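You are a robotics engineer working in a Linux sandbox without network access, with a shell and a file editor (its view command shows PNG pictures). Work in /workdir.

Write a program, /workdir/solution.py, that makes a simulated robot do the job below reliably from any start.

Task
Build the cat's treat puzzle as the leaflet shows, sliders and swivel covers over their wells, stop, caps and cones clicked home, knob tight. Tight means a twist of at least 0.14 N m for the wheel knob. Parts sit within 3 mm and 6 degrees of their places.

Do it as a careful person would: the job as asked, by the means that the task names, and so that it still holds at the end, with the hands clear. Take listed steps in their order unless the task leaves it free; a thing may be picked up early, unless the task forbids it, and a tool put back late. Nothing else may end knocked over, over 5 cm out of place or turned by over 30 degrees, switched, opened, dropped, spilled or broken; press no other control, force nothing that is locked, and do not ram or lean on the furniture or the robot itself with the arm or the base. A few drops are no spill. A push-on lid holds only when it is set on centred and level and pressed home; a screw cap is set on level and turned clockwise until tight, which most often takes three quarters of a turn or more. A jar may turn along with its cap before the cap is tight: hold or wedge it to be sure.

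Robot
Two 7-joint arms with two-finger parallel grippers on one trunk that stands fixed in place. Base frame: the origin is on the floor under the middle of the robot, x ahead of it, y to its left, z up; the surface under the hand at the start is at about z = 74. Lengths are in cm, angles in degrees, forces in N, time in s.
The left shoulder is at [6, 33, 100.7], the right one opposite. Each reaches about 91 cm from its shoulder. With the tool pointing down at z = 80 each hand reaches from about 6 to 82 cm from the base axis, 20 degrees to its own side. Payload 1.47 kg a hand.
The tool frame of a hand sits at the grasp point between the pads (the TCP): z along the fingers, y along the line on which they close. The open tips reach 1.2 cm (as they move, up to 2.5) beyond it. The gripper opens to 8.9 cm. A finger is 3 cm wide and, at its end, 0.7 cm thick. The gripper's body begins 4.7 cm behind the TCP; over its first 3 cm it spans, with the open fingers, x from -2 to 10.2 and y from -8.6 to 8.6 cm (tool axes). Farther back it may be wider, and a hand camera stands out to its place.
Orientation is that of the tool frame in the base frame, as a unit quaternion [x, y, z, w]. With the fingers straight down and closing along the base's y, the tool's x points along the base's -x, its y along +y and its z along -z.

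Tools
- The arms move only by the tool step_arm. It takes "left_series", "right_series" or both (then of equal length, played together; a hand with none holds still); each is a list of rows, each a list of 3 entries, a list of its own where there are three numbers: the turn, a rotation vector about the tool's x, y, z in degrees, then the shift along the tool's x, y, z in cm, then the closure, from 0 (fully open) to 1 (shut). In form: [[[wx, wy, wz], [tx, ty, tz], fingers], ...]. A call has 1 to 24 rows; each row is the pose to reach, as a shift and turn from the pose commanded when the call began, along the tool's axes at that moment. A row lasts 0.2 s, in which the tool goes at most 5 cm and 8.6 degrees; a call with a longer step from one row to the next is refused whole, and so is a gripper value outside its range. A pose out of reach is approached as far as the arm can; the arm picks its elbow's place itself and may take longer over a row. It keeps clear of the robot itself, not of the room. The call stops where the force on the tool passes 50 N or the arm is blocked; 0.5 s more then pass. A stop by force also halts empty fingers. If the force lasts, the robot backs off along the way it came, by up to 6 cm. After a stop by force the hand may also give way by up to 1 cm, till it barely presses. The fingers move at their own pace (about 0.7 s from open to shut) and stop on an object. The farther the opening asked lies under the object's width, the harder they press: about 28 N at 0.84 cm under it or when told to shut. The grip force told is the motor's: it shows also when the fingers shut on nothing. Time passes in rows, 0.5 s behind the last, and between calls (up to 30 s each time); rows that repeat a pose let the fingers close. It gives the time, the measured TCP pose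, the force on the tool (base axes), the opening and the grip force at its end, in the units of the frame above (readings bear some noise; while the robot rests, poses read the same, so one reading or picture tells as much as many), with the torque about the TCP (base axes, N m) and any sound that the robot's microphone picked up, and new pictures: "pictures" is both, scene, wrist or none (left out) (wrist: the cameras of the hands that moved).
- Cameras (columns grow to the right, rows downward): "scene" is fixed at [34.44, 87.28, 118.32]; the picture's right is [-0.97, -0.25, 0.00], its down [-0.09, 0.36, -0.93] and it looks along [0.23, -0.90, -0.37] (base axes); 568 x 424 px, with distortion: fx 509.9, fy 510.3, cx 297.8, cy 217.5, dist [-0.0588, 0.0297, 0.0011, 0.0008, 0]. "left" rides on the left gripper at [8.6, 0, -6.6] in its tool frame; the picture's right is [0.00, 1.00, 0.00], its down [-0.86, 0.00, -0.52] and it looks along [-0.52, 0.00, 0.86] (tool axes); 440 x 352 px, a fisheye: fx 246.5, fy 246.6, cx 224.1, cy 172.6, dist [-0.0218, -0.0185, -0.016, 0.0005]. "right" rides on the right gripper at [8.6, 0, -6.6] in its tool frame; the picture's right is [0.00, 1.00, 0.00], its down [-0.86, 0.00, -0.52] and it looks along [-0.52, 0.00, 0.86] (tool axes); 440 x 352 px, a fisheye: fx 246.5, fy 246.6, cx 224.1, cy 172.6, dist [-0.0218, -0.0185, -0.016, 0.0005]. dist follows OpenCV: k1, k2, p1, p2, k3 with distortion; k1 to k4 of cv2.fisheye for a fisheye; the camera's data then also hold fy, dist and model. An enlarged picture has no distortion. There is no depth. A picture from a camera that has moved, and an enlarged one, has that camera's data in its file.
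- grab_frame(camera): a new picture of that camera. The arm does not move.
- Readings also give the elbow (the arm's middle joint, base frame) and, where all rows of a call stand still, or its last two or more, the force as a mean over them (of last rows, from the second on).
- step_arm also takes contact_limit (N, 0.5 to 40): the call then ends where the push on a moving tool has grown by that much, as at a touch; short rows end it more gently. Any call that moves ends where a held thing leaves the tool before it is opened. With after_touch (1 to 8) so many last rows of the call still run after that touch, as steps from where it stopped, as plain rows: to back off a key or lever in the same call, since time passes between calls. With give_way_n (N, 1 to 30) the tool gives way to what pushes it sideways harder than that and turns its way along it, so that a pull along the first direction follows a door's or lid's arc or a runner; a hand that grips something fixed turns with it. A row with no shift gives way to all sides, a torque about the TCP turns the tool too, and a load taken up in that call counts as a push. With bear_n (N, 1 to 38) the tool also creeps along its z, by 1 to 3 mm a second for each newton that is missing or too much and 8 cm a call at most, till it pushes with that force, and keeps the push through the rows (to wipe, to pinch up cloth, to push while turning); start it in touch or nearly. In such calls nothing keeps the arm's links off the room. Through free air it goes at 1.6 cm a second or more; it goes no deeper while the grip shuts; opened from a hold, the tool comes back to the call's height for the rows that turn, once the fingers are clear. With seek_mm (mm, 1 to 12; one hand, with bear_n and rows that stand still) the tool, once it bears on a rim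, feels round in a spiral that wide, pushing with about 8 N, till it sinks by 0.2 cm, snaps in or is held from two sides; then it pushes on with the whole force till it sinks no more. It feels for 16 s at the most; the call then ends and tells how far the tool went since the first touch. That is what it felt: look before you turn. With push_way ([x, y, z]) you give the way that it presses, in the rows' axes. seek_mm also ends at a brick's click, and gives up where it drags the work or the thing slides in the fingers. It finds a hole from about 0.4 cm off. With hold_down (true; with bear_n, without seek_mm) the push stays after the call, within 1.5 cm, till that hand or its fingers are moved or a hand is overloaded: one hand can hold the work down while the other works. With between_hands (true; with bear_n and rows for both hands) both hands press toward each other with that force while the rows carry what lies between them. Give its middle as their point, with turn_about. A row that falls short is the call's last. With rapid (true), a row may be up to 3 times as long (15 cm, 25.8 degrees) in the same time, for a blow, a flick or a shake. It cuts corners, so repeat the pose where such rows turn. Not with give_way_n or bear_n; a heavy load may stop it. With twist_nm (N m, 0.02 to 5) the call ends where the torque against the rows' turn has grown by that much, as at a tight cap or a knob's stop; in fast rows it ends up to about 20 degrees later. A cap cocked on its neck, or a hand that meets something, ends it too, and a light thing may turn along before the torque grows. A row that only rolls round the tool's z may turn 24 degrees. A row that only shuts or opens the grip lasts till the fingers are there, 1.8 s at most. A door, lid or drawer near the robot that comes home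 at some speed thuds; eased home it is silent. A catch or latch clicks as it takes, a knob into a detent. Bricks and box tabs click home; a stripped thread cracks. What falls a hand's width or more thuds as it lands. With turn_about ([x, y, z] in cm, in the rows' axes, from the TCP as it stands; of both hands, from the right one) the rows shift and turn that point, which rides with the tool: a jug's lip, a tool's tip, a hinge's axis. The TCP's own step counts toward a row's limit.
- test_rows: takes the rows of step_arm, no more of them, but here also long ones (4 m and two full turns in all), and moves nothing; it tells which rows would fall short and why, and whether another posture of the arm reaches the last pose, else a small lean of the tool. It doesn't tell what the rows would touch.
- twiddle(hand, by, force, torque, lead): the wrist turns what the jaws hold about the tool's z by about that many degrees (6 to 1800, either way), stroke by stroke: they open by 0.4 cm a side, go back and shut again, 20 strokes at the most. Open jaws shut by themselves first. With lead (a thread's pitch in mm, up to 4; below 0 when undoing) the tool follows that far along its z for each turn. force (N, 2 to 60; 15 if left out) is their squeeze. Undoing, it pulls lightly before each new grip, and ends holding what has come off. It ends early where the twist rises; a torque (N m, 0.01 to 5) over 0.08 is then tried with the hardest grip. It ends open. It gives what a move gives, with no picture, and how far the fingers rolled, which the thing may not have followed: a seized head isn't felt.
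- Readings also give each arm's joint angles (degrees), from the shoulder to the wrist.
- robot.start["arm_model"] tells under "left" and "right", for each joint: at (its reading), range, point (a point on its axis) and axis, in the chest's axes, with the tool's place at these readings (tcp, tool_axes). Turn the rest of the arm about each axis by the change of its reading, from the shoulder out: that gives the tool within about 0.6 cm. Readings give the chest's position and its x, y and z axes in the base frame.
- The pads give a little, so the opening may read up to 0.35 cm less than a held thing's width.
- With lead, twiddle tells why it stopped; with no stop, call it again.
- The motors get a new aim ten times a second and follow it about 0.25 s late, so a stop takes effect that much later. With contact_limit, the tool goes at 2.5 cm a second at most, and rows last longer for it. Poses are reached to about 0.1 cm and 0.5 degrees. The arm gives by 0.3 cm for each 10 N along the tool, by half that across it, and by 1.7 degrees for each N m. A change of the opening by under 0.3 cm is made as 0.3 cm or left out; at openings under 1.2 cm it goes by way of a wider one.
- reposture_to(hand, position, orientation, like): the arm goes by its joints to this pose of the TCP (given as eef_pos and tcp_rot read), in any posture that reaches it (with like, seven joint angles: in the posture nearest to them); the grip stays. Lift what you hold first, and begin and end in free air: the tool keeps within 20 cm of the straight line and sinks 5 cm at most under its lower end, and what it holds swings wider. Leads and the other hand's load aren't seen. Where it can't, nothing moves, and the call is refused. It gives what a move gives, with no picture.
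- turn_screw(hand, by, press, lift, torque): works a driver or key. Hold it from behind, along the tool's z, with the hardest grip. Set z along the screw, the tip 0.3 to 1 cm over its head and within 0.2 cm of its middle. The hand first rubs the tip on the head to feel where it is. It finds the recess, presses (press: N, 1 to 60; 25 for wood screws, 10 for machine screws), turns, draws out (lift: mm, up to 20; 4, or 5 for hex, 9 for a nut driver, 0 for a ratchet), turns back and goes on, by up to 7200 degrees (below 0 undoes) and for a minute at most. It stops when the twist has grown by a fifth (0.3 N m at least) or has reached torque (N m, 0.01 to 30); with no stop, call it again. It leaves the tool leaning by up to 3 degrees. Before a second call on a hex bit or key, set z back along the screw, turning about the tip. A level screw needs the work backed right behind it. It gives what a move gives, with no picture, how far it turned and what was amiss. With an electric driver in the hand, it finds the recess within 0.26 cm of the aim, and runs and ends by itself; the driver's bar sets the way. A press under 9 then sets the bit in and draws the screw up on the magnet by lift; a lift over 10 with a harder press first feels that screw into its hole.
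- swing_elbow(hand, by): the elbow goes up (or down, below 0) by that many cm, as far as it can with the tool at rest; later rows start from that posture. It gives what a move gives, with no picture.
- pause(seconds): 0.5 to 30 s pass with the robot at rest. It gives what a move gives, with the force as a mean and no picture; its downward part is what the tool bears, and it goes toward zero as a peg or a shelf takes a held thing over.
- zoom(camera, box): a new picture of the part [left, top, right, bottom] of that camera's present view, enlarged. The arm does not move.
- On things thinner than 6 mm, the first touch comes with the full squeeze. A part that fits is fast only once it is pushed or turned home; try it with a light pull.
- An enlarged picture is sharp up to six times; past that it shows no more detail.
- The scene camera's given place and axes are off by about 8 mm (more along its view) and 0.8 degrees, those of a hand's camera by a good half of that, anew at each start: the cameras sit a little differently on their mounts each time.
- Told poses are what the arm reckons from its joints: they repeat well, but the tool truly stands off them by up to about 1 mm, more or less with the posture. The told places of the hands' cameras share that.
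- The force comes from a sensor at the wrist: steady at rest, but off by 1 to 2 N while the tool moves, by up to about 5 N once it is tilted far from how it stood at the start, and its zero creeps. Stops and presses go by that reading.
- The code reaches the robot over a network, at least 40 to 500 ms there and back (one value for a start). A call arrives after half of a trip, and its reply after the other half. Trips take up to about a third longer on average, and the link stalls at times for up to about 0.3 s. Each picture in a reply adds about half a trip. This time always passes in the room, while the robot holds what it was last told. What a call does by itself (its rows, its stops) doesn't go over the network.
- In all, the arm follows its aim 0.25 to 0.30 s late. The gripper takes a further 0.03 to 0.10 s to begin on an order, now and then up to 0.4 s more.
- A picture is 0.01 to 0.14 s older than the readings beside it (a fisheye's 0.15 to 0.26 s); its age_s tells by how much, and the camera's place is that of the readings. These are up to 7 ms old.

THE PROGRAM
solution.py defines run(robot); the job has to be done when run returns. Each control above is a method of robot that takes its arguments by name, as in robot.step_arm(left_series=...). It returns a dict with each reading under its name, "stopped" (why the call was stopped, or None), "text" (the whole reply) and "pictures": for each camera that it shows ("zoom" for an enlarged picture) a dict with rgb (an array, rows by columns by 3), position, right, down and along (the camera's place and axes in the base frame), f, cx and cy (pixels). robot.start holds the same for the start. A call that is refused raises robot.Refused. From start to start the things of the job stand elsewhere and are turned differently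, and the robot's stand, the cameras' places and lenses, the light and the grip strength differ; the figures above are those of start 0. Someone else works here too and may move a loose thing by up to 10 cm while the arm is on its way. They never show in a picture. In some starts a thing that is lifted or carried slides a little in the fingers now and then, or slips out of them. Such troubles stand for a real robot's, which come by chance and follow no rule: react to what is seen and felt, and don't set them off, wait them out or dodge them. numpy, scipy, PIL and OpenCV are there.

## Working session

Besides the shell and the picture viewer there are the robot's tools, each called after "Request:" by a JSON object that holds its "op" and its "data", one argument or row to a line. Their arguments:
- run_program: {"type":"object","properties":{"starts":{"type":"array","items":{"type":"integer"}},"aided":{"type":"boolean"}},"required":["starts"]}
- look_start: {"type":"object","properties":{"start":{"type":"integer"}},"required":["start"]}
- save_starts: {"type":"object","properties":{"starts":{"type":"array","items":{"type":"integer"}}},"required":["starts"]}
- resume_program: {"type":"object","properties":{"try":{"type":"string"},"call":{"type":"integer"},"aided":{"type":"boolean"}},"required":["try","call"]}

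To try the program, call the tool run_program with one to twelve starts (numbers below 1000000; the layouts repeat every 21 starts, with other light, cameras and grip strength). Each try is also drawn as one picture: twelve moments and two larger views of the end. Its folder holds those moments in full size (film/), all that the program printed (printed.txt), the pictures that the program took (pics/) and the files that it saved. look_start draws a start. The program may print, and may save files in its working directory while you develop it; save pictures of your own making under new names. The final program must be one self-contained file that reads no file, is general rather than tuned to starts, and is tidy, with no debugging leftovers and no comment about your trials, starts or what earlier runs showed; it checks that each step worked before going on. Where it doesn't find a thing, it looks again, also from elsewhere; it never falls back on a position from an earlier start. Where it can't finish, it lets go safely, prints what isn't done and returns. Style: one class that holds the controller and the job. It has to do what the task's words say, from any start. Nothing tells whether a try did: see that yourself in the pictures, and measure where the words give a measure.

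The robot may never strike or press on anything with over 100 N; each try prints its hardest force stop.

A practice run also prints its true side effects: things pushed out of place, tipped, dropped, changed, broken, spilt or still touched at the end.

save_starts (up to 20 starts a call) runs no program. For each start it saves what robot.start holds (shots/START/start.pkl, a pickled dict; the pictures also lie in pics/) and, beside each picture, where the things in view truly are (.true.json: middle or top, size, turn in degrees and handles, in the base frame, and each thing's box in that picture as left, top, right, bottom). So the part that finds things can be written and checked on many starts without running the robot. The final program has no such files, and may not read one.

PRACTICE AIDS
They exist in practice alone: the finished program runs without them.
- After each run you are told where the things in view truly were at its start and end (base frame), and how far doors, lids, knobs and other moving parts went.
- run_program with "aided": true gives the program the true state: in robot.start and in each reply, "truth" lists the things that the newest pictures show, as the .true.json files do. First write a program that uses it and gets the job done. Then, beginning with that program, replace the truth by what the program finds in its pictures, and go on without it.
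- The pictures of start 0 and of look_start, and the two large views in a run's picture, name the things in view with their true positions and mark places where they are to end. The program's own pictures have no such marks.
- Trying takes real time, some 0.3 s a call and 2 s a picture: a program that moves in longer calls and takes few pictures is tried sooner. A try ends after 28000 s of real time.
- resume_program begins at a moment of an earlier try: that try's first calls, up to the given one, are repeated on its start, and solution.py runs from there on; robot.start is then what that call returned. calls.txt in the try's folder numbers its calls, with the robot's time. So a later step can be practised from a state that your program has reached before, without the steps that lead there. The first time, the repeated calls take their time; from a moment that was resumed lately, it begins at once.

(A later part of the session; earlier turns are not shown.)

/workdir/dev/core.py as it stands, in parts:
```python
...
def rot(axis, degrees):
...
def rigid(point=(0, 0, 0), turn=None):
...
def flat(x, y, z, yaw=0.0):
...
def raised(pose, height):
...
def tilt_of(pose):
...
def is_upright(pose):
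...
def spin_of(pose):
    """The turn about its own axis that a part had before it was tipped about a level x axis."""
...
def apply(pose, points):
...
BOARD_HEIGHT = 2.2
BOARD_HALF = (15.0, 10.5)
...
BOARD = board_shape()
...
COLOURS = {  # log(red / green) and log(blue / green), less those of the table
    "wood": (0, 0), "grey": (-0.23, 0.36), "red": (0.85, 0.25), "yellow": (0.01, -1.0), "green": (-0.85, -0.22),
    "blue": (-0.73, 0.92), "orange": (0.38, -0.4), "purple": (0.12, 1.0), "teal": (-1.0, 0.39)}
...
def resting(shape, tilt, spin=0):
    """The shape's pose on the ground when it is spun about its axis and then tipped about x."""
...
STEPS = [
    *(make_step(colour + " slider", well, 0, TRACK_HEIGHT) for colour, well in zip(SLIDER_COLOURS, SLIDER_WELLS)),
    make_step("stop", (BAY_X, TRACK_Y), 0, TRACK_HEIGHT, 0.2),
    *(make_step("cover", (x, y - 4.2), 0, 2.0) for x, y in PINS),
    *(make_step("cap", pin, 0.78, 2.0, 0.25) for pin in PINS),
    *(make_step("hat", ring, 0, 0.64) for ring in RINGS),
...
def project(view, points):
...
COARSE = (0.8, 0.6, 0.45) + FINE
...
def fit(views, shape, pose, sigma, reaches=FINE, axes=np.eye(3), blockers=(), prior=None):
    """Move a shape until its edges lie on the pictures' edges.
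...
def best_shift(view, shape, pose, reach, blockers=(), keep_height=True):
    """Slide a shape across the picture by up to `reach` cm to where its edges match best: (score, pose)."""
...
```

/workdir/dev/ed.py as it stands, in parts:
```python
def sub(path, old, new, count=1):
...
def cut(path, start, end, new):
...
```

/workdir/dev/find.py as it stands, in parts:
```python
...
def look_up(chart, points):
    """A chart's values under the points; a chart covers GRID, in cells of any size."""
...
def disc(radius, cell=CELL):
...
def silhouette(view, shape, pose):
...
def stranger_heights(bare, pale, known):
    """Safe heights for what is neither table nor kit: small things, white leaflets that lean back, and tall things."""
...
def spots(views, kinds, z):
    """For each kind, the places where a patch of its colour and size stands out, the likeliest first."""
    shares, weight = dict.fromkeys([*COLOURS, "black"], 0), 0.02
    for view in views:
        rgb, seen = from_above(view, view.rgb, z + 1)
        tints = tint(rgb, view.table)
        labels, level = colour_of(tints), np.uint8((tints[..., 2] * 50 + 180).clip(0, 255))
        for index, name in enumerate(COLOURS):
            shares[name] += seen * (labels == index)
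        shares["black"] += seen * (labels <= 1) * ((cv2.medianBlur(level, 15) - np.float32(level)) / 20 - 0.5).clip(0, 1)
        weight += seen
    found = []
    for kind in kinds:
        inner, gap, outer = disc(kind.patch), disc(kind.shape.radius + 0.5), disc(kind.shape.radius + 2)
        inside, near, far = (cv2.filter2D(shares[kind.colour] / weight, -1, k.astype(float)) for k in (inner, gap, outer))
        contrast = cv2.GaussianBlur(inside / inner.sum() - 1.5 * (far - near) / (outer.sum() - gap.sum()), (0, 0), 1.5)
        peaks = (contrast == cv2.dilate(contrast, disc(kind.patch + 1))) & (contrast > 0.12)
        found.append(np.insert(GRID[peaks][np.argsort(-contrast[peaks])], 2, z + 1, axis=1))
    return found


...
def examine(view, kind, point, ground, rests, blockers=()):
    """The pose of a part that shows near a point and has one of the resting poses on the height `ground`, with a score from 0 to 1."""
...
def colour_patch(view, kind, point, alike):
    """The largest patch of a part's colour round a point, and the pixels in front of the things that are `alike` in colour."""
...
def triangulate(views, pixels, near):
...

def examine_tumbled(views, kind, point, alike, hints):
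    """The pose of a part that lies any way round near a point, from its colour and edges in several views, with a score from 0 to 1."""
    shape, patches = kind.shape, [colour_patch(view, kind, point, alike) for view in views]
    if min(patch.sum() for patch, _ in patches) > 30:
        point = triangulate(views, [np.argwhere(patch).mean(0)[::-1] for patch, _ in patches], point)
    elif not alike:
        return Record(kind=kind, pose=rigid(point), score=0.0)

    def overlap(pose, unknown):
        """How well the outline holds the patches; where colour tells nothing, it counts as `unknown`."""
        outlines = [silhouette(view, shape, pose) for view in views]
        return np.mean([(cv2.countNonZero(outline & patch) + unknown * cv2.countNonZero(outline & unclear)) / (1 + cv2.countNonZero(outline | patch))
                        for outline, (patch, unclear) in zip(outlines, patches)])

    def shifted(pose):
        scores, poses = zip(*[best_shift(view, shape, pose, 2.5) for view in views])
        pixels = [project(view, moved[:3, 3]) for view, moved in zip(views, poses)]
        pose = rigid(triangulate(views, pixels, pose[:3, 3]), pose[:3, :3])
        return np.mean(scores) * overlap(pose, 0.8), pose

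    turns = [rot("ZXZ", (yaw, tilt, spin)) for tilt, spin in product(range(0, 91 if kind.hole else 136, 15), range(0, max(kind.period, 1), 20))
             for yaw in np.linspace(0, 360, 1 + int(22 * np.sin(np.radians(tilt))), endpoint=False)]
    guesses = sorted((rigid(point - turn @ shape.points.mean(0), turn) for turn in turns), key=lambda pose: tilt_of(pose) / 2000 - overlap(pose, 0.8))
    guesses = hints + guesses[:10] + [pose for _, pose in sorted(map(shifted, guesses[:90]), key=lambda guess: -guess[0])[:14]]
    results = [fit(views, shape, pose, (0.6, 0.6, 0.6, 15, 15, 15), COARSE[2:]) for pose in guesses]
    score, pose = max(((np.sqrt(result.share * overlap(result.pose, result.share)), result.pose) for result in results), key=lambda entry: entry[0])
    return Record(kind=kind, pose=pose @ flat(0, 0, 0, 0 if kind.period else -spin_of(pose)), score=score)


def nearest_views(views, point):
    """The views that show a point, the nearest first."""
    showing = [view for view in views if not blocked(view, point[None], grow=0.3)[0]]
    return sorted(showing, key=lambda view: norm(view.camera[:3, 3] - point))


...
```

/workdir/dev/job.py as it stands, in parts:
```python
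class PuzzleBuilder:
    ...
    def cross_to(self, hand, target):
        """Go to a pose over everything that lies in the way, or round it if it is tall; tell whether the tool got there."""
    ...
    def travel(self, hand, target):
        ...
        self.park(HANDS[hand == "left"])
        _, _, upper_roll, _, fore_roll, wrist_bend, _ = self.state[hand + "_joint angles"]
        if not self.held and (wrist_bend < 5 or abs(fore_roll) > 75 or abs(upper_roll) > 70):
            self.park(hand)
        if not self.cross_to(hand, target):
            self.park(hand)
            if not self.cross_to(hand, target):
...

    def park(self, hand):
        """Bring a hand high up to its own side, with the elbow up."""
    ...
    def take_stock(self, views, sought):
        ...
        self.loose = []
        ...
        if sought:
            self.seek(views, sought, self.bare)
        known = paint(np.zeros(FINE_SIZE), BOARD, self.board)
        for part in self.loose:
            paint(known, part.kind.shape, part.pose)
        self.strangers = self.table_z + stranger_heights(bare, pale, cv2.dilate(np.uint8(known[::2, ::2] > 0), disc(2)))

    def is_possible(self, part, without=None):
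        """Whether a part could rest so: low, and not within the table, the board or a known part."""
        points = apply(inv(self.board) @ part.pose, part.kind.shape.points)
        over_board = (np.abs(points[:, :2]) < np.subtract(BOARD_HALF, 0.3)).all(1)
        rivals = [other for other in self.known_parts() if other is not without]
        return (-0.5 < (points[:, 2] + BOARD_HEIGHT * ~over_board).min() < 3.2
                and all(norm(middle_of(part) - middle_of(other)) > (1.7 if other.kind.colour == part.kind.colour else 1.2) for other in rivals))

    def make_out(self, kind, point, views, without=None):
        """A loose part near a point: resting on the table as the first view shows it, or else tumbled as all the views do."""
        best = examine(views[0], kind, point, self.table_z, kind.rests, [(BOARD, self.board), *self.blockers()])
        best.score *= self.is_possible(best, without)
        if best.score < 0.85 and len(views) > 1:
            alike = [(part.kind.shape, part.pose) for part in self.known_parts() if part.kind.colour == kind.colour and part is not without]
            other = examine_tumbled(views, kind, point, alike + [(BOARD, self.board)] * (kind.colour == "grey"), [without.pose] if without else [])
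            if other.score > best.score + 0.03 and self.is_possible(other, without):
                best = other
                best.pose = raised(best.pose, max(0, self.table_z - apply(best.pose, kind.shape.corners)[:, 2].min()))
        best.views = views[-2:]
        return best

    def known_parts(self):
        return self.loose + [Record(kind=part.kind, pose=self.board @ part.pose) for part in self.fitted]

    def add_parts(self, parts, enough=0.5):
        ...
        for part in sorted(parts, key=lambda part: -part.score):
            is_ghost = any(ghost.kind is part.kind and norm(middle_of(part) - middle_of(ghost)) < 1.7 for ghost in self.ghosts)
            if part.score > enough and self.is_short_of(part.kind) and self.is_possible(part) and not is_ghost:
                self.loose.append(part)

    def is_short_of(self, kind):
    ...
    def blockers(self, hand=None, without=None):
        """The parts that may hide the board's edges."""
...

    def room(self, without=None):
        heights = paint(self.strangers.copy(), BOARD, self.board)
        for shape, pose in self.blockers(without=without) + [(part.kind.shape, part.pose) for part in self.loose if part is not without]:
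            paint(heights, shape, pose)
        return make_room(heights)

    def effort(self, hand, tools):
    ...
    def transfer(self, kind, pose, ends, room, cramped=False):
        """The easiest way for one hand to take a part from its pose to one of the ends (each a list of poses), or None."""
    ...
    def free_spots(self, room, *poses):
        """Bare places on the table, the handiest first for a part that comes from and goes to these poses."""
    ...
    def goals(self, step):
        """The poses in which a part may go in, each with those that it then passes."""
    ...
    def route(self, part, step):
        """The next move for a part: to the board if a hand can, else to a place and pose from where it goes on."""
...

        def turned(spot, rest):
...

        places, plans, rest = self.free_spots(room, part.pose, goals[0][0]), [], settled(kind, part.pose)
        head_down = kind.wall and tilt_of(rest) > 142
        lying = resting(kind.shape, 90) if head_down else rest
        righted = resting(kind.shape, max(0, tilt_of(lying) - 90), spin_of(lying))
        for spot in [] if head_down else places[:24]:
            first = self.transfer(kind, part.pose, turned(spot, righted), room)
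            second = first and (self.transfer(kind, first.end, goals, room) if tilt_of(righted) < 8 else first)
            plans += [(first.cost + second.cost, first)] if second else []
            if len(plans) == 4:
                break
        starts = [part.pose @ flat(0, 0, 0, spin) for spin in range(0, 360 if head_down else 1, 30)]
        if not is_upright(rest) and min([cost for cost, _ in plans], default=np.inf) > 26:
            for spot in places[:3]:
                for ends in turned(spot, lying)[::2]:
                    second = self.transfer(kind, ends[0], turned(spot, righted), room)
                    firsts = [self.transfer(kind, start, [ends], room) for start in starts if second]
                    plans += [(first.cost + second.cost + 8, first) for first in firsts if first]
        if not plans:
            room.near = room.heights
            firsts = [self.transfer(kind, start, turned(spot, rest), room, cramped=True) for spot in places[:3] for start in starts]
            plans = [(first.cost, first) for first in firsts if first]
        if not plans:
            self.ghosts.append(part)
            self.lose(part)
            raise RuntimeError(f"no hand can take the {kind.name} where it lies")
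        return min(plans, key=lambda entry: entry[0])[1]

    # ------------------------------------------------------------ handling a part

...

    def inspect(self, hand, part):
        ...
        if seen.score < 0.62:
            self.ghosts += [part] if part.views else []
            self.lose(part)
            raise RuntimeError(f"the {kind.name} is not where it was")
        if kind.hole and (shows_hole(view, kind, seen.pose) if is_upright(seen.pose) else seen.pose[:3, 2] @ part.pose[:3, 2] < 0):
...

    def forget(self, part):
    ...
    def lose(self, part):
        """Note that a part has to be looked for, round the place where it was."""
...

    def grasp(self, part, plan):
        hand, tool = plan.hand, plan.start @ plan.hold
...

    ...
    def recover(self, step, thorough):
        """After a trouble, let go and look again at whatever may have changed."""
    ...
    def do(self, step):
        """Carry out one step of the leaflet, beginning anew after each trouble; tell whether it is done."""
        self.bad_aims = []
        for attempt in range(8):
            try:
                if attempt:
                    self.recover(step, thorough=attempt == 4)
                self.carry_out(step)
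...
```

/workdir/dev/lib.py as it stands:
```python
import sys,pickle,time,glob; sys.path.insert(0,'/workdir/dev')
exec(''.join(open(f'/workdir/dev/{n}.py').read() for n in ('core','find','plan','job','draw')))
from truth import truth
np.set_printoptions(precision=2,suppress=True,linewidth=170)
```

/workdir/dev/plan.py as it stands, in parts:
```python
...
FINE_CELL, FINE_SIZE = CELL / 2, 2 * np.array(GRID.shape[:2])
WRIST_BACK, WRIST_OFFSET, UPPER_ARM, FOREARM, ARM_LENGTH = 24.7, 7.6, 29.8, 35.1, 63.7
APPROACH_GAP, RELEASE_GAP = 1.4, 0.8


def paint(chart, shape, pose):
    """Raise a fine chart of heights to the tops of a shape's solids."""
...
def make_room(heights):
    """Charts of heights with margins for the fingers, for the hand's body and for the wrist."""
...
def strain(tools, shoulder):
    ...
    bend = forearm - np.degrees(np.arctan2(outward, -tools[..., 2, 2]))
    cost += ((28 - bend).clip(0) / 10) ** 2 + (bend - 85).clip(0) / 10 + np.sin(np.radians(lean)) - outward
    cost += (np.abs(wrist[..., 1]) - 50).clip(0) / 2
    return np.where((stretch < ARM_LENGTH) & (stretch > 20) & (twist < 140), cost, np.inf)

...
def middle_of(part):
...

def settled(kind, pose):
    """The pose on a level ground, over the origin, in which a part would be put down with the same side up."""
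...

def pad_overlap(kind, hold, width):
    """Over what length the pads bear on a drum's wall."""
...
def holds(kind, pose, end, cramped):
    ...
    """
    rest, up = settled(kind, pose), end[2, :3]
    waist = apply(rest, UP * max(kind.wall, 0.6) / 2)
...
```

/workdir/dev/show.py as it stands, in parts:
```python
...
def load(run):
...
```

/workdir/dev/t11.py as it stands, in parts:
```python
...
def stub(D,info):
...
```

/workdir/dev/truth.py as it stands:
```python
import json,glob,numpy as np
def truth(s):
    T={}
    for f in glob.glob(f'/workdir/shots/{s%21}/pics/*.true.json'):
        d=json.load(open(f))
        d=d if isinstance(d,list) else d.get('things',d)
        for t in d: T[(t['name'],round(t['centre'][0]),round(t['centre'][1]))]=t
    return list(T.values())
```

```bash
cd /workdir; cat dev/debug.py dev/run_full.py dev/run_drop.py dev/ed.py; cat dev/t11.py dev/t13.py
```

```text
# ================= development only
import pickle, time, traceback
def instrument(robot):
    LOG=open('log.txt','w'); S=Record(n=0,depth=0,pics=[],fits=[],arm=[])
    def say(*a):
        print(' '*S.depth+' '.join(str(x) for x in a),file=LOG,flush=True)
    def v3(v,n=2): return '['+' '.join('%.*f'%(n,x) for x in v)+']'
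    def d6(d): return v3(d[:3])+v3(np.degrees(d[3:]),1)
    P=PuzzleBuilder
    oc=P.call
    def call(self,name,**a):
        S.n+=1
        try: r=oc(self,name,**a)
        except Exception as e:
            say('#%d'%S.n,name,'REFUSED',e); raise
        if name=='test_rows':
            say(' #%d'%S.n,'test_rows',len(a.get('left_series') or a.get('right_series')),repr(r['text'])[:600],[k for k in r if not k.startswith(('left','right'))]); return r
        extra=[l for l in r['text'].split('\n') if l.strip() and not l.startswith(('left_','right_','chest','time')) and 'allow' not in l and 'picture' not in l and 'stops so far' not in l and name!='swing_elbow' or 'leant' in l]
        hand=a.get('hand') or ('left' if 'left_series' in a else 'right')
        S.arm.append((S.n,name,hand,self.state['time_s'],self.state[hand+'_joint angles'],self.state[hand+'_elbow'],self.state[hand+'_eef_pos']))
        if abs(self.state[hand+'_elbow'][1])>50 or name=='swing_elbow': say('  elbow #%d'%S.n,name[:5],hand,v3(self.state[hand+'_elbow'],0),v3(self.state[hand+'_joint angles'],0))
        opts={k:v for k,v in a.items() if not k.endswith('series') and k not in('position','orientation','like','hand')}
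        st=r.get('stopped') or ''
        extra=[l for l in extra if not (st and st[:30] in l)]
        if 'changed by as much' in st: st='TOUCH'
        if name not in('zoom','grab_frame') and (st or extra or (opts and name not in('reposture_to','swing_elbow')) or norm(self.force(hand))>7):
            t=self.tool(hand)
            say(' #%d'%S.n,hand[0],name[:4],' '.join('%s=%s'%(k[:7],v) for k,v in opts.items()),v3(t[:3,3]),'F',v3(self.state[hand+'_contact_force'],1),'Tz %.2f'%self.state[hand+'_torque'][2],'gap %.2f'%self.gap(hand),st[:200],' / '.join(extra)[:300])
        return r
    P.call=call
    ov=P.view
    def view(self,hand,picture):
        v=ov(self,hand,picture); v.n=S.n
        S.pics.append(dict(n=S.n,hand=hand,picture={k:x for k,x in picture.items() if k!='rgb'},tool=v.tool,gap=self.gap(hand),mount=self.mount[hand],wood=self.wood[hand],board=self.board,
            held=self.held and (self.held.kind.name,self.held.pose),fitted=[(p.kind.name,p.pose) for p in self.fitted],loose=[(p.kind.name,p.pose) for p in self.loose],z=self.table_z))
        return v
    P.view=view
    def wrap_(name,before=None,after=None):
        if not hasattr(P,name): return
        f=getattr(P,name)
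        def g(self,*a,**k):
            m=before(self,*a,**k) if before else None
            try: r=f(self,*a,**k)
            except Exception as e:
                if not getattr(e,'told',0): say('!!',name,'#%d'%S.n,repr(e)); e.told=1
                raise
            if after: after(self,m,r,*a,**k)
            return r
        setattr(P,name,g)
    def joints(b,h): return v3(b.state[h+'_joint angles'],0)
    def pitch(t): return np.degrees(np.arcsin(t[2,0]))
    wrap_('do',lambda b,s:say('==',s.kind.name,'#%d t=%.0f'%(S.n,b.state['time_s'])))
    wrap_('calibrate',None,lambda b,m,r,h,v:say('calib',h,'z %.2f'%r,d6(difference(b.mount[h]@rigid(CAMERA),rigid(CAMERA))),v3(b.board[:3,3])))
    wrap_('take_stock',None,lambda b,m,r,*a:say('stock',len(b.loose),' '.join('%s(%.0f,%.0f)%.2f'%(p.kind.name[:3],*middle_of(p)[:2],p.score) for p in b.loose)))
    wrap_('make_out',None,lambda b,m,r,k,p,vs,**kw:len(vs)>1 and r.score>.45 and say('   make_out',[getattr(v,'n',0) for v in vs],k.name,v3(p,0),'->',v3(middle_of(r),1),'tilt %.0f score %.2f'%(tilt_of(r.pose),r.score)))
    wrap_('inspect',lambda b,h,p:middle_of(p),lambda b,m,r,h,p:say(' inspect #%d'%S.n,h,v3(middle_of(p)),'moved',v3(middle_of(p)-m),'score %.2f tilt %.0f'%(p.score,tilt_of(p.pose))))
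    wrap_('pick',None,lambda b,m,r,*a:say(' picked',r.hand,'final' if r.final else 'relay'+v3(r.end[:2,3],0),'pitch %.0f cost %.1f gap %.2f'%(pitch(b.tool(r.hand)),r.cost,b.gap(r.hand)),joints(b,r.hand)))
    def last(name):
        f=[f for f in S.fits[-40:] if (f[1]=='board')==(name=='board') and S.n-f[0][0]<2]
        return 'sh %.2f/%d x%d'%(max(x[3] for x in f),f[-1][4],len(f)) if f else ''
    wrap_('see_held',lambda b,*a:b.held.pose,lambda b,m,r,*a:say(' held #%d'%r.n,d6(difference(b.held.pose,m)),last('p')))
    wrap_('see_board',lambda b,*a:b.board,lambda b,m,r,*a:say(' board #%d'%S.n,d6(difference(b.board,m,m[:3,:3])),'z %.2f'%b.board[2,3],last('board')))
    wrap_('lower',lambda b,*a:(b.tool(b.held.hand),S.n),lambda b,m,r,s,p:say(' LOWERED',s.kind.name,r[0],'beside %.1f'%r[1],'left %.2f'%((inv(b.board)@b.held_pose())[2,3]-p[2,3]),'calls',S.n-m[1],'gave(tool)',v3(((b.tool(b.held.hand)-m[0])[:3,3]@hand_turn(heading_of(m[0]),0))[:2]),'board',v3(((b.tool(b.held.hand)-m[0])[:3,3]@b.board[:3,:3])[:2]),'pitch %.0f'%pitch(m[0]),joints(b,b.held.hand)))
    def sw_after(b,m,r,h,point,deg,way,**k):
        if b.held and b.held.kind.form=='knob' and b.held.step:
            if deg<0:
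                S.turned-=deg; tw=b.torque(h,point)[2]
                if abs(tw-S.tz)>.05 or norm(b.push())>6 or r: say('   twist #%d turned %.0f by %.1f %.3f'%(S.n,S.turned,deg,tw-S.tz),'F',v3(b.push(),1),'gap %.2f'%b.gap(h),r or '')
            else: S.tz=b.torque(h,point)[2]
    wrap_('swing',None,sw_after)
    def sc_before(b):
        S.turned=0; S.tz=b.torque(b.held.hand,b.held_pose()[:3,3])[2]; say(' >> screw #%d'%S.n); return b.held_pose()
    wrap_('screw',sc_before,lambda b,m,r:say(' SCREWED #%d turned %.0f'%(S.n,S.turned),v3((b.held_pose()-m)[:3,3])))
    wrap_('stroke_ends',None,lambda b,m,r,*a:say('  stroke ends',r))
    wrap_('locate',None,lambda b,m,r,v,p,*a:say(' CHECK #%d'%v.n,p.kind.name,d6(difference(p.pose,p.step.pose)),r,last('p')))
    wrap_('look_round',lambda b,k,p:(say(' look_round #%d'%S.n,k.name,v3(p,0)),len(b.loose))[1],lambda b,m,r,*a:say(' found',' '.join('%s%s%.2f/%.0f'%(p.kind.name[:3],v3(middle_of(p),1),p.score,tilt_of(p.pose)) for p in b.loose[m:])))
    wrap_('park',lambda b,h:norm(b.tool(h)[:2,3]-(36,40*SIDE[h]))>2 and joints(b,h),lambda b,m,r,h:m and say(' parked',h,m))
    for n in ('review','take_again','put_aside','recover','look_over_board','survey','grip_anew'): wrap_(n,lambda b,*a,n=n,**k:say(' >>',n,'#%d'%S.n))
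    for n in ('travel','route','align','press','guide','look_at','set_down','insert','grasp','fetch','carry_out'): wrap_(n)
    of=globals()['fit']
    def fit_(views,shape,*a,**k):
        r=of(views,shape,*a,**k)
        name='board' if shape is BOARD else next((n for n,s in SHAPES.items() if s is shape),'hand')
        S.fits.append(([getattr(v,'n',-1) for v in views],name,r.pose,r.share,r.seen)); return r
    globals()['fit']=fit_
    def hole_(view,kind,pose):
        radii = 0.7 * kind.hole, (kind.hole + kind.widths[0] / 2) / 2
        inner, outer = (sample(view.rgb, project(view, apply(pose, circle(0, 0, kind.height, radius)))[None])[0].sum(1) for radius in radii)
        r=oh(view,kind,pose); say('  hole',kind.name,'%.2f'%np.median(inner / (outer + 0.01)),r); return r
    oh=globals()['shows_hole']; globals()['shows_hole']=hole_
    S.say=say
    return S
def dump(S,b):
    pickle.dump(dict(arm=S.arm,pics=S.pics,fits=S.fits,mount=b.mount,board=b.board,strangers=b.strangers,bare=b.bare),open('dbg.pkl','wb'))
def run(robot):
    S=instrument(robot); b=PuzzleBuilder(robot); t=time.time()
    import builtins
    globals()['print']=lambda *a,**k:(builtins.print(*a,**k) if 'file' in k or 'rouble' not in str(a[0]) else None)
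    try: b.build()
    except Exception: S.say(traceback.format_exc()); print('CRASH')
    finally:
        S.say('END calls',S.n,'real %.0f cpu %.0f'%(time.time()-t,time.process_time())); dump(S,b)
def run(robot):
    S=instrument(robot); b=PuzzleBuilder(robot); t=time.time()
    import builtins
    globals()['print']=lambda *a,**k:(builtins.print(*a,**k) if 'file' in k or 'rouble' not in str(a[0]) else None)
    rng=np.random.default_rng(int(abs(robot.start['pictures']['scene']['position'][0])*1000))
    todo=set()
    osw=PuzzleBuilder.sweep
    def sweep(self,hand,*targets):
        poses=self.path(hand,targets); over=[i for i,p in enumerate(poses[:22]) if look_up(self.under_board(),p[:3,3])] if self.held else []
        if self.held and self.held.kind.form in todo and len(targets)>4 and len(over)>1 and over[0]>0:
            todo.discard(self.held.kind.form)
            k=max(2,int(rng.choice(over[:-1])))
            rows=self.rows(hand,self.tool(hand),poses[:min(24,k+2)])
            for r in rows[-3:]: r[2]=0.3
            self.call('step_arm',**{hand+'_series':rows})
            S.say(' DROPPED #%d'%S.n,self.held.kind.name,self.tool(hand)[:3,3].round(1),(inv(self.board)@self.tool(hand))[:3,3].round(1))
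            self.set_gap(hand,0)
            return 'stopped: the held thing left the tool (test)'
        return osw(self,hand,*targets)
    PuzzleBuilder.sweep=sweep
    try:
        for hand in HANDS: b.park(hand)
        for i in (0,4,5,8,11,13,17,18):
            todo.add(STEPS[i].kind.form)
            if i==18:
                PuzzleBuilder.screw=lambda self: setattr(self,'clicked',True); STEPS[18].pose=raised(STEPS[18].pose,.7); STEPS[18].rests_at=.22
            print(STEPS[i].kind.name,b.do(STEPS[i]),S.n,end='; ')
        b.let_go()
    except Exception: S.say(traceback.format_exc()); print('CRASH')
    finally:
        S.say('END calls',S.n,'real %.0f cpu %.0f'%(time.time()-t,time.process_time())); dump(S,b)
def sub(path, old, new, count=1):
    path='/workdir/dev/'+path+'.py'; s=open(path).read()
    assert old in s, (path, old[:60])
    open(path,'w').write(s.replace(old,new,count))
def cut(path, start, end, new):
    path='/workdir/dev/'+path+'.py'; s=open(path).read(); i=s.index(start); j=s.index(end,i) if end else len(s)
    open(path,'w').write(s[:i]+new+s[j:])
# replay of look_round searches: t11.py run:n ...
exec(open('/workdir/dev/show.py').read().split("if __name__")[0])
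import re
def stub(D,info):
    b=PuzzleBuilder.__new__(PuzzleBuilder)
    b.shoulder={'left':np.array([6,33,100.7]),'right':np.array([6,-33,100.7])}
    b.board=info['board']; b.strangers=D['strangers'].copy(); b.bare=D['bare']; b.table_z=info['z']; b.aim=None; b.bad_aims=[]; b.held=None; b.ghosts=[]
    b.loose=[Record(kind=KINDS[n],pose=p,score=1,views=[]) for n,p in info['loose']]; b.fitted=[Record(kind=KINDS[n],pose=p) for n,p in info['fitted']]
    return b
if __name__=='__main__':
  ims=[];L=[];DD={}
  for a in sys.argv[1:]:
    run,ns=a.split(':'); run=run.replace('_','_start'); D=load(run); log=open(f'/workdir/runs/{run}/log.txt').read()
    for n in ns.split(','):
        n,name,pt=next(m.groups() for m in re.finditer(r'look_round #(\d+) ([a-z ]+) \[(.*)\]',log) if int(m[1])>=int(n)); n=int(n); pt=np.array(pt.split(),float); kind=KINDS[name]
        vs=[getview(D,k) for k in sorted(D['byn']) if k>n][:3] if False else [getview(D,k) for k in [k for k in sorted(D['byn']) if k>n][:3]]
        b=stub(D,vs[0].info); b.look_down=lambda *a:vs; c=len(b.loose); res=[]
        om=b.make_out
        def mo(*a,**k):
            r=om(*a,**k); res.append(r); return r
        b.make_out=mo; t=time.time(); b.look_round(kind,pt)
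        f=lambda p:'%s%.2f/%.0f'%(middle_of(p).round(1),p.score,tilt_of(p.pose))
        print(run[-7:],n,name,'%.0fs'%(time.time()-t),'FOUND',[f(p) for p in b.loose[c:]],'others',[f(p) for p in sorted(res,key=lambda p:-p.score)[:3] if p.score>.4 and all(norm(middle_of(p)-middle_of(q))>1.5 for q in b.loose[c:])],flush=True)
        p=(b.loose[c:] or [max(res,key=lambda p:p.score)])[0]; m=middle_of(p)
        for v in (p.views*2)[:2]:
            im=overlay(v,[(kind.shape,p.pose,(0,255,0))],22/pixels_per_cm(v,m),crop=(m,130)); ims.append(im if im.size else np.zeros((9,9,3),np.uint8)); L.append('%s %d %.2f'%(run[-2:],n,p.score))
  montage(ims,6,labels=L)
# replay of inspections with stereo views
exec(open('/workdir/dev/t11.py').read().rsplit('if __name__',1)[0])
ims=[];L=[]
for run in sys.argv[1:]:
    run=run.replace('_','_start'); D=load(run); log=open(f'/workdir/runs/{run}/log.txt').read(); done=set()
    for m in re.finditer(r'make_out \[(\d+), (\d+), (\d+)\] ([a-z ]+) \[(.*?)\] -> (.*)',log):
        vs=[getview(D,int(m[i])) for i in (1,2,3)]; kind=KINDS[m[4]]; pt=np.array(m[5].split(),float); b=stub(D,vs[0].info)
        if vs[0].fisheye is not None or (m[4] in done) or (pt[2]<76 and 'tilt 0 score 0.9' in m[6]): continue
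        done.add(m[4])
        part=min((p for p in b.loose if p.kind is kind),key=lambda p:norm(middle_of(p)-pt)); t=time.time()
        p=b.make_out(kind,middle_of(part),vs,without=part); c=middle_of(p)
        print(run[-7:],m[1],m[4],m[6],'| now',c.round(1),'tilt %.0f score %.2f %.0fs'%(tilt_of(p.pose),p.score,time.time()-t),flush=True)
        ims.append(overlay(vs[0],[(kind.shape,p.pose,(0,255,0))],.55)); L.append('%s %s %.2f'%(run[-2:],m[1],p.score))
montage(ims,7,labels=L)
```

```bash
cd /workdir; cp -r dev dev_backup_016; python3 - <<'E'
exec(open('/workdir/dev/ed.py').read())
sub('find','''        for index, name in enumerate(COLOURS):
            shares[name] += seen * (labels == index)
        shares["black"] += seen * (labels <= 1) * ((cv2.medianBlur(level, 15) - np.float32(level)) / 20 - 0.5).clip(0, 1)
''','''        coolness = np.uint8(((tints[..., 1] - tints[..., 0]) * 100 + 100).clip(0, 255))
        masks = {name: labels == index for index, name in enumerate(COLOURS)}
        masks["grey"] = masks["grey"] * ((np.float32(coolness) - cv2.medianBlur(coolness, 37)) / 8).clip(0, 1)
        masks["black"] = (labels <= 1) * ((cv2.medianBlur(level, 15) - np.float32(level)) / 20 - 0.5).clip(0, 1)
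        for name, mask in masks.items():
            shares[name] += seen * mask
''')
cut('find','def examine_tumbled','def nearest_views','''def examine_tumbled(views, kind, point, alike, hints):
    """Poses in which a part may lie, any way round, near a point, from its colour and edges in several views, with scores from 0 to 1."""
    shape, patches = kind.shape, [colour_patch(view, kind, point, alike) for view in views]
    shown = [patch.sum() > 30 for patch, _ in patches]
    if all(shown):
        point = triangulate(views, [np.argwhere(patch).mean(0)[::-1] for patch, _ in patches], point)
    elif not (alike or any(shown)):
        return []

    def overlap(pose, unknown):
        """How well the outline holds the patches, in the best view above all; where colour tells nothing, it counts as `unknown`."""
        outlines = [silhouette(view, shape, pose) for view in views]
        shares = [(cv2.countNonZero(outline & patch) + unknown * cv2.countNonZero(outline & unclear)) / (1 + cv2.countNonZero(outline | patch))
                  for outline, (patch, unclear) in zip(outlines, patches)]
        return (max(shares) + np.mean(shares)) / 2

    def shifted(pose):
        scores, poses = zip(*[best_shift(view, shape, pose, 2.5) for view in views])
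        pixels = [project(view, moved[:3, 3]) for view, moved in zip(views, poses)]
        pose = rigid(triangulate(views, pixels, pose[:3, 3]), pose[:3, :3])
        return np.mean(scores) * overlap(pose, 0.8), pose

    turns = [rot("ZXZ", (yaw, tilt, spin)) for tilt, spin in product(range(0, 91 if kind.hole else 181, 15), range(0, max(kind.period, 1), 20))
             for yaw in np.linspace(0, 360, 1 + int(22 * np.sin(np.radians(tilt))), endpoint=False)]
    guesses = sorted((rigid(point - turn @ shape.points.mean(0), turn) for turn in turns), key=lambda pose: tilt_of(pose) / 2000 - overlap(pose, 0.8))
    guesses = hints + guesses[:10] + [pose for _, pose in sorted(map(shifted, guesses[:90]), key=lambda guess: -guess[0])[:14]]
    results = [fit(views, shape, pose, (0.6, 0.6, 0.6, 15, 15, 15), COARSE[2:]) for pose in guesses]
    return [Record(kind=kind, pose=result.pose @ flat(0, 0, 0, 0 if kind.period else -spin_of(result.pose)),
                   score=np.sqrt(result.share * overlap(result.pose, result.share))) for result in results]


''')
cut('job','    def is_possible','    def known_parts','''    def is_possible(self, part, without=None):
        """Whether a part could rest so: on something, and not within the table, the board or a known part."""
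        points = apply(part.pose, part.kind.shape.points)
        over_board = (np.abs(apply(inv(self.board), points)[:, :2]) < np.subtract(BOARD_HALF, 0.3)).all(1)
        lowest = (points[:, 2] - self.table_z - BOARD_HEIGHT * over_board).min()
        rivals = [other for other in self.known_parts() if other is not without]
        if lowest < -0.5 or any(norm(middle_of(part) - middle_of(other)) < (1.7 if other.kind.colour == part.kind.colour else 1.2) for other in rivals):
            return False
        return lowest < 0.8 or (points[:, 2] - look_up(self.kit_heights(without), points)).min() < 0.8

    def make_out(self, kind, point, views, without=None):
        """A loose part near a point: resting on the table as the first view shows it, or else tumbled as all the views do."""
        best = examine(views[0], kind, point, self.table_z, kind.rests, [(BOARD, self.board), *self.blockers()])
        best.score *= self.is_possible(best, without)
        if best.score < 0.85 and len(views) > 1:
            alike = [(part.kind.shape, part.pose) for part in self.known_parts() if part.kind.colour == kind.colour and part is not without]
            others = examine_tumbled(views, kind, point, alike + [(BOARD, self.board)] * (kind.colour == "grey"), [without.pose] if without else [])
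            better = sorted((other for other in others if other.score > best.score + 0.03), key=lambda other: -other.score)
            best = next((other for other in better if self.is_possible(other, without)), best)
            best.pose = raised(best.pose, max(0, self.table_z - apply(best.pose, kind.shape.corners)[:, 2].min()))
        best.views = views[-2:]
        return best

''')
sub('job','''    def room(self, without=None):
        heights = paint(self.strangers.copy(), BOARD, self.board)
        for shape, pose in self.blockers(without=without) + [(part.kind.shape, part.pose) for part in self.loose if part is not without]:
            paint(heights, shape, pose)
        return make_room(heights)
''','''    def kit_heights(self, without=None):
        heights = paint(np.zeros(FINE_SIZE, np.float32), BOARD, self.board)
        for shape, pose in self.blockers(without=without) + [(part.kind.shape, part.pose) for part in self.loose if part is not without]:
            paint(heights, shape, pose)
        return heights

    def room(self, without=None):
        return make_room(np.maximum(self.strangers, self.kit_heights(without)))
''')
sub('job','''        known = paint(np.zeros(FINE_SIZE), BOARD, self.board)
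        for part in self.loose:
            paint(known, part.kind.shape, part.pose)
        self.strangers = self.table_z + stranger_heights(bare, pale, cv2.dilate(np.uint8(known[::2, ::2] > 0), disc(2)))
''','''        self.strangers = self.table_z + stranger_heights(bare, pale, cv2.dilate(np.uint8(self.kit_heights()[::2, ::2] > 0), disc(2)))
''')
E
cat dev/show.py | head -60; cat dev/t12.py dev/t10.py; nproc
```

```text
# show.py run cols zoom n1 n2 ... : pictures with the last fits made on them
exec(open('/workdir/dev/lib.py').read())
def load(run):
    D=pickle.load(open(f'/workdir/runs/{run}/dbg.pkl','rb')); D['run']=run
    fs=sorted((f for f in glob.glob(f'/workdir/runs/{run}/pics/*.png') if '/000_' not in f),key=lambda f:int(f.split('/')[-1].split('_')[0]))
    for p,f in zip(D['pics'][::-1],fs[::-1]): p['file']=f
    D['byn']={p['n']:p for p in D['pics']}; return D
def getview(D,n):
    p=D['byn'][n]; f=p['file']
    v=make_view(dict(p['picture'],rgb=cv2.imread(f)[...,::-1]),p['tool'],p['gap'],p['mount']); v.table=p['wood']; v.info=p; v.n=n
    return v
if __name__=='__main__':
    D=load(sys.argv[1]); ims=[];L=[]
    for n in map(int,sys.argv[4:]):
        v=getview(D,n); best={}
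        for ns,name,pose,share,seen in D['fits']:
            if n in ns and (name not in best or share>best[name][1]): best[name]=(pose,share)
        bl=[(SHAPES[k],p) for k,(p,s) in best.items() if k!='board']+[(KINDS[k].shape,v.info['board']@p) for k,p in v.info['fitted']]
        im=overlay(v,[(SHAPES[k],p,(0,255,0)) for k,(p,s) in best.items() if k!='board']+[(v.hand,v.tool,(255,200,0))],float(sys.argv[3]))
        if 'board' in best:
            im2=overlay(v,[(BOARD,best['board'][0],(0,0,255))],float(sys.argv[3]),blockers=bl); base=overlay(v,[],float(sys.argv[3])); im=np.where((im2!=base).any(2,keepdims=True),im2,im)
        ims.append(im); L.append(f'{n} '+' '.join('%s %.2f'%(k,s) for k,(p,s) in best.items()))
    montage(ims,int(sys.argv[2]),labels=L)
exec(open('/workdir/dev/t11.py').read().rsplit('if __name__',1)[0])
rng=np.random.default_rng(1)
D=load('015_start3'); info=D['byn'][min(k for k in D['byn'] if k>101)]
for i,tilt,spin in ((4,133,0),(4,133,90),(4,118,90),(4,90,0),(0,121,0),(0,121,90),(5,128,90),(5,128,0),(5,150,180)):
    st=STEPS[i]; out=[]
    for k in range(7):
        b=stub(D,info); b.strangers[:]=74; b.loose=[p for p in b.loose if p.kind.form!='cone']
        pose=flat(*[(60,-22.7),(48,-34.5),(70,-10)][k%3],74,rng.uniform(0,360))@resting(st.kind.shape,tilt,spin); part=Record(kind=st.kind,pose=pose,score=1,views=[]); b.loose.append(part)
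        try: p=b.route(part,st); out.append('%d%s/%.0f'%(tilt_of(p.end),'c' if p.play<1 else '',p.cost))
        except RuntimeError: out.append('FAIL')
    print(st.kind.name,tilt,spin,len(holds(st.kind,pose,grounded(st.kind.shape,rot('x',-90)@settled(st.kind,pose)[:3,:3]),False)),out,flush=True)
exec(open('/workdir/dev/show.py').read().split("if __name__")[0])
rng=np.random.default_rng(int(sys.argv[2]))
D=load(sys.argv[1])
b=PuzzleBuilder.__new__(PuzzleBuilder)
b.shoulder={'left':np.array([6,33,100.7]),'right':np.array([6,-33,100.7])}
b.board=D['board']; b.strangers=D['strangers']; b.bare=D['bare']; b.table_z=74.; b.aim=None; b.bad_aims=[]; b.held=None
def drop(kind,room):
    # lowest of a few tilts at one place
    for _ in range(100):
        xy=apply(b.board,(rng.uniform(-14,14),rng.uniform(-9.5,9.5),0))[:2]
        base=rng.choice([0,90]) if kind.wall else rng.choice([0,0,120])
        if kind.form=='wheel': base=0
        best=None; yaw=rng.uniform(0,360); spin=rng.choice([0,90]) if kind.period and base else 0
        pose=flat(*xy,0,yaw)@resting(kind.shape,base,spin)
        def settle(p):
            pts=apply(p,np.vstack([kind.shape.points,kind.shape.points*[.5,.5,1]]))
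            return raised(p,(look_up(room.heights,pts)-pts[:,2]).max())
        pose=settle(pose); com=lambda p:apply(p,kind.shape.centre*[1,1,.75 if kind.wall else .5])[2]
        for it in range(250):
            q=settle(nudged(pose,np.r_[rng.normal(0,.12,2),0,rng.normal(0,.07,3)]))
            if com(q)<com(pose)-.002: pose=q
        if not kind.period: pose=pose@flat(0,0,0,-spin_of(pose))
        if look_up(b.under_board(),apply(pose,kind.shape.centre)) and tilt_of(pose)<142: return pose
for i in (1,4,6,9,12,14,16,17,18):
    st=STEPS[i]; kind=st.kind; b.fitted=[Record(kind=s.kind,pose=s.pose,step=s) for s in STEPS[:i]]; out=[]
    for k in range(8):
        b.loose=[]; pose=drop(kind,b.room()); part=Record(kind=kind,pose=pose,score=1,views=[]); b.loose=[part]; t=time.time()
        try: p=b.route(part,st); out.append('%d>%d%s/%.0f'%(tilt_of(pose),tilt_of(p.end),'c' if p.play<1 else '',p.cost))
        except RuntimeError: out.append('FAIL%d(%.1f,%.1f,%.1f)'%(tilt_of(pose),*apply(inv(b.board)@pose,kind.shape.centre)))
        if time.time()-t>5: out[-1]+='[%.0fs]'%(time.time()-t)
    print(kind.name,' '.join(out),flush=True)
2
```

```bash
cd /workdir; python3 - <<'E'
import glob,re,numpy as np
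rows=[]
for f in sorted(glob.glob('runs/01[2-6]_*/log.txt')):
    L=open(f).read().split('\n')
    for i,l in enumerate(L):
        m=re.match(r' picked (\w+) (final|relay\[.*?\]) pitch (-?\d+) cost ([\d.]+) gap [\d.]+ \[(.*)\]',l)
        if m:
            j=np.array(m[5].split(),float); nxt=next((x for x in L[i+1:] if x.startswith((' picked','!!','==',' LOWERED'))),'')
            rows.append((f[5:17],m[1],m[2][:5],int(m[3]),float(m[4]),j,nxt[:70]))
print(len(rows))
for r in rows:
    j=r[5]
    if j[5]<12 or abs(j[4])>75 or abs(j[2])>70: print(*r)
E
```

```text
369
012_start10/ right final 30 6.5 [ 63.  68. -74. 112.  45.  50.  63.]  LOWERED hat True beside 0.5 left -0.02 calls 1 gave(tool) [0.09 0.03]
012_start10/ right relay 55 10.1 [-89. -63. 122. 106.  -4.  49. 108.]  picked left final pitch 10 cost 1.6 gap 2.20 [26 46 21 86 -23 41 12]
016_start10/ right relay 55 24.2 [-17.  71.  37.  70.  21.  -4. -64.]  picked right final pitch 10 cost 2.8 gap 2.20 [23 21 -14 126 25 30 -7
016_start5/l left relay 55 14.0 [-95. -75. 142.  54. -26.  38.  93.]  picked right final pitch 0 cost 0.0 gap 2.20 [-4 11 10 139 -4 30 11]
016_start7/l left final 30 8.0 [ -13.   41.   16.  100. -156.  -50.   58.] !! travel #302 RuntimeError('the left arm does not get there')
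016_start7/l left relay 60 9.8 [-98. -65. 152.  70. -38.  64. 119.]  picked right final pitch 10 cost 8.0 gap 2.95 [11 20 12 126 8 28 -63]
```

```bash
cd /workdir; cat > dev/t14.py <<'E'
# plans for the first stock of some runs
exec(open('/workdir/dev/t11.py').read().rsplit('if __name__',1)[0])
for run in sys.argv[1:]:
    D=load(run); info=next(p for p in D['pics'] if len(p['loose'])>15); b=stub(D,info); out=[]
    for st in STEPS:
        ps=[p for p in b.loose if p.kind is st.kind]
        if ps:
            part=ps[0]
            for k in range(4):
                p=b.route(part,st); out.append('%s%s%.0f'%(st.kind.form[:2] if k==0 else '>',p.hand[0].upper(),p.cost))
                if p.final: break
                part.pose=raised(p.end,74-apply(p.end,st.kind.shape.corners)[:,2].min())
            b.forget(part)
        b.fitted.append(Record(kind=st.kind,pose=st.pose,step=st))
    print(run[-7:],' '.join(out),flush=True)
E
cat dev/lib.py | head -20; time python3 dev/t14.py 012_start0 012_start6 012_start2 012_start10 016_start3 016_start5 016_start7
```

```text
import sys,pickle,time,glob; sys.path.insert(0,'/workdir/dev')
exec(''.join(open(f'/workdir/dev/{n}.py').read() for n in ('core','find','plan','job','draw')))
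from truth import truth
np.set_printoptions(precision=2,suppress=True,linewidth=170)
_start0 slL1 slL1 slL1 slR3 stR1 coL3 coR1 coL2 caL5 caL0 caL0 haL0 haR0 coR1 >R10 >R0 coR10 >R0 coR1 >R10 >R0 coL10 >R0 whR0 knR0
_start6 slL1 slL2 slL1 slL1 stL1 coL24 coL1 coL4 caL2 caL2 caL2 haL2 haL0 coR11 >R1 coR8 >R10 >R0 coR0 >R10 >R0 coR14 >R0 whR2 knR2
_start2 slL3 slL3 slL4 slR0 stR0 coL3 coL2 coL0 caL0 caL0 caR2 haR2 haR2 coR0 >R11 >R0 coR11 >R0 coR1 >R11 >R1 coL12 >R3 whR2 knR3
start10 slL2 slL2 slL2 slL2 stR1 coL2 coL4 coL7 caL4 caL4 caL6 haR7 haR4 coR11 >R10 >L2 coR4 >R10 >R2 coL10 >R2 coR0 >R10 >R0 whR4 knR5
_start3 slL4 slL1 slL7 slR1 stR1 coL1 coL2 coL2 caL0 caL0 caL0 haR0 haR14 coR11 >R0 coR2 >L11 >R0 coR6 >L11 >R0 coR14 >R0 whR0 knR0
_start5 slL2 slL1 slL30 slL4 stR6 coL4 coL1 coL1 caL0 caL0 caL0 haL0 haL0 coL14 >R0 coR11 >R1 coR11 >L2 coR12 >L0 whR2 knR0
_start7 slR2 slR1 slL9 slR4 stR2 coL4 coL5 coL7 caL5 caL8 caL10 haL2 haR3 coL13 >R2 coL0 >R10 >R1 coR1 >R10 >R0 coL10 >R0 whR5 knR4
real	0m12.865s
user	0m12.719s
sys	0m0.261s
```

```bash
cd /workdir; python3 - <<'E'
exec(open('/workdir/dev/ed.py').read())
sub('plan','''    cost += ((28 - bend).clip(0) / 10) ** 2 + (bend - 85).clip(0) / 10 + np.sin(np.radians(lean)) - outward
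    cost += (np.abs(wrist[..., 1]) - 50).clip(0) / 2
''','''    cost += ((28 - bend).clip(0) / 10) ** 2 + ((15 - bend).clip(0) / 3) ** 2 + (bend - 85).clip(0) / 10 + np.sin(np.radians(lean)) - outward
    cost += (np.abs(wrist[..., 1]) - 50).clip(0) / 2 + (-np.degrees(bearing) * np.sign(shoulder[1]) - 45).clip(0) / 2
''')
sub('plan','''APPROACH_GAP, RELEASE_GAP = 1.4, 0.8
''','''APPROACH_GAP, RELEASE_GAP = 1.4, 0.8
HEAD_DOWN = 179.9  # a hair short of half a turn, so that the pose still tells its spin
''')
cut('plan','def settled','def pad_overlap','''def settled(kind, pose, spin=0):
    """The pose on a level ground, over the origin, in which a part would be put down with the same side up; head down, it takes any spin."""
    tilt = tilt_of(pose)
    if tilt < (38 if kind.wall else 75):
        return resting(kind.shape, 0)
    if tilt > (142 if kind.wall else 160):
        return resting(kind.shape, HEAD_DOWN, spin)
    return resting(kind.shape, 90 if kind.wall else tilt, 90 * round(spin_of(pose) / 90) if kind.period else spin_of(pose))


def righted(kind, rest):
    """A resting pose tipped back toward upright, by a quarter turn at most."""
    return resting(kind.shape, max(0, tilt_of(rest) - 90), spin_of(rest))


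''')
sub('plan','''    rest, up = settled(kind, pose), end[2, :3]''','''    rest, up = settled(kind, pose, spin_of(end)), end[2, :3]''')
cut('job','        places, plans, rest = self.free_spots','    # ------------------------------------------------------------ handling a part','''        places, plans, rest = self.free_spots(room, part.pose, goals[0][0]), [], settled(kind, part.pose)
        head_down = tilt_of(rest) > 170
        spins = range(0, 360, 90 if kind.period else 45) if head_down else [0]
        for spot in [] if head_down else places[:24]:
            first = self.transfer(kind, part.pose, turned(spot, righted(kind, rest)), room)
            second = first and (self.transfer(kind, first.end, goals, room) if tilt_of(first.end) < 8 else first)
            plans += [(first.cost + second.cost, first)] if second else []
            if len(plans) == 4:
                break
        if not is_upright(rest) and min([cost for cost, _ in plans], default=np.inf) > 26:
            for spot, spin in product(places[:3], spins):
                lying = resting(kind.shape, 90 if kind.wall else 125, spin) if head_down else rest
                for ends in turned(spot, lying)[::2]:
                    first = self.transfer(kind, part.pose, [ends], room)
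                    second = first and self.transfer(kind, ends[0], turned(spot, righted(kind, lying)), room)
                    plans += [(first.cost + second.cost + 8, first)] if second else []
        if not plans:
            room.near = room.heights
            firsts = [self.transfer(kind, part.pose, turned(spot, settled(kind, part.pose, spin)), room, cramped=True)
                      for spot, spin in product(places[:3], spins)]
            plans = [(first.cost, first) for first in firsts if first]
        if not plans:
            self.doubt(part)
            raise RuntimeError(f"no hand can take the {kind.name} where it lies")
        return min(plans, key=lambda entry: entry[0])[1]

''')
sub('job','''            self.ghosts += [part] if part.views else []
            self.lose(part)
''','''            self.doubt(part)
''')
sub('job','''    def grasp(self, part, plan):''','''    def doubt(self, part):
        """Give up on a loose part for now; a place where that has happened twice is passed over."""
        self.ghosts.append(part)
        self.lose(part)

    def grasp(self, part, plan):''')
sub('job','''            is_ghost = any(ghost.kind is part.kind and norm(middle_of(part) - middle_of(ghost)) < 1.7 for ghost in self.ghosts)
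            if part.score > enough and self.is_short_of(part.kind) and self.is_possible(part) and not is_ghost:
''','''            doubts = sum(ghost.kind is part.kind and norm(middle_of(part) - middle_of(ghost)) < 1.7 for ghost in self.ghosts)
            if part.score > enough and self.is_short_of(part.kind) and self.is_possible(part) and doubts < 2:
''')
sub('job','''        for attempt in range(8):
            try:
                if attempt:
                    self.recover(step, thorough=attempt == 4)''','''        for attempt in range(10):
            try:
                if attempt:
                    self.recover(step, thorough=attempt == 5)''')
sub('job','''        _, _, upper_roll, _, fore_roll, wrist_bend, _ = self.state[hand + "_joint angles"]
        if not self.held and (wrist_bend < 5 or abs(fore_roll) > 75 or abs(upper_roll) > 70):
            self.park(hand)
        if not self.cross_to(hand, target):
''','''        _, _, upper_roll, _, fore_roll, wrist_bend, _ = self.state[hand + "_joint angles"]
        if not self.held and (wrist_bend < 5 or abs(fore_roll) > 75 or abs(upper_roll) > 70):
            self.park(hand)
        if not self.cross_to(hand, target) or not self.held and self.state[hand + "_joint angles"][5] < -10:
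''')
E
(python3 dev/t14.py 012_start0 012_start6 012_start2 012_start10 016_start3 016_start5 016_start7 > v/o1.txt 2>&1 &)
sed -i 's/for i,tilt,spin in (.*/for i,tilt,spin in ((4,133,0),(4,133,90),(4,90,0),(0,121,0),(0,180,0),(4,180,0),(5,128,90),(5,128,0),(5,150,180),(5,180,0),(8,180,0),(11,180,0),(18,180,0),(17,180,0),(17,155,0),(8,90,45)):/; s/for k in range(7)/for k in range(5)/' dev/t12.py; time python3 dev/t12.py; cat v/o1.txt
```

```text
stop 133 0 4 ['133/2', '133/2', '133/1', '133/3', '42/11']
stop 133 90 4 ['133/0', '133/2', '133/0', '133/1', '42/11']
stop 90 0 4 ['0/18', '0/14', '89/1', '0/16', '0/11']
red slider 121 0 4 ['121/1', '121/1', '121/1', '31/11', '121/1']
red slider 180 0 4 ['125/7', '125/7', '125/8', '125/7', '125/8']
stop 180 0 4 ['125/8', '125/7', '125/7', '125/7', '125/8']
cover 128 90 4 ['128/2', '128/1', '128/3', '128/2', '128/2']
cover 128 0 4 ['128/2', '37/11', '128/1', '128/1', '37/11']
cover 150 180 4 ['150/2', '150/1', '150/2', '59/11', '150/1']
cover 180 0 4 ['125/9', '125/8', '125/9', '125/7', '125/9']
cap 180 0 4 ['89/11', '89/11', '89/248', '89/11', '89/11']
hat 180 0 4 ['89/10', '89/10', '89/16', '89/12', '89/10']
knob 180 0 4 ['89/11', '89/11', '89/9', '89/12', '89/10']
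wheel 180 0 4 ['179c/0', '179c/0', '179c/0', '179c/0', '179c/0']
wheel 155 0 4 ['65/10', '65/10', '155/2', '155/1', '155/7']
cap 90 45 4 ['0/11', '89/0', '0/15', '89/1', '89/0']
_start0 slL7 slL4 slL1 slR3 stR1 coL5 coL2 coL2 caL5 caL0 caL0 haR1 haR0 coR1 >R10 >R0 coR10 >R0 coR1 >R10 >R0 coR11 >R0 whR0 knR0
_start6 slL1 slL2 slL1 slL1 stR1 coL87 coL1 coL4 caL2 caL2 caL2 haR5 haL0 coR11 >R1 coR8 >R10 >R0 coR0 >R10 >R0 coR15 >R0 whR2 knR2
_start2 slL3 slL3 slL4 slL4 stR0 coL3 coL2 coL0 caL0 caL0 caL5 haR2 haR2 coR0 >R11 >R0 coR11 >R0 coR1 >R11 >R1 coL18 >R3 whR2 knR3
start10 slL2 slL2 slL2 slL2 stR1 coL2 coL4 coL7 caL4 caL4 caL6 haR7 haR4 coR11 >R10 >L2 coR4 >R10 >R2 coL12 >R2 coR0 >R10 >R0 whR4 knR5
_start3 slR5 slL5 slL8 slL1 stR1 coL5 coL2 coL2 caL1 caL0 caL0 haR0 haR14 coR11 >R0 coR2 >L18 >R0 coR6 >L18 >R0 coR15 >R0 whR0 knR0
_start5 slL2 slL1 slL105 slL4 stR6 coL4 coL1 coL1 caL0 caL0 caL0 haR0 haR0 coL25 >R0 coR11 >R1 coR11 >L2 coR13 >L0 whR2 knR0
_start7 slR2 slR1 slL9 slL5 stR2 coL4 coL5 coL7 caL5 caL8 caL10 haL3 haR3 coL24 >R2 coR1 >R10 >R1 coR1 >R10 >R0 coL10 >R0 whR5 knR4
real	0m26.972s
user	0m26.638s
sys	0m0.224s
```

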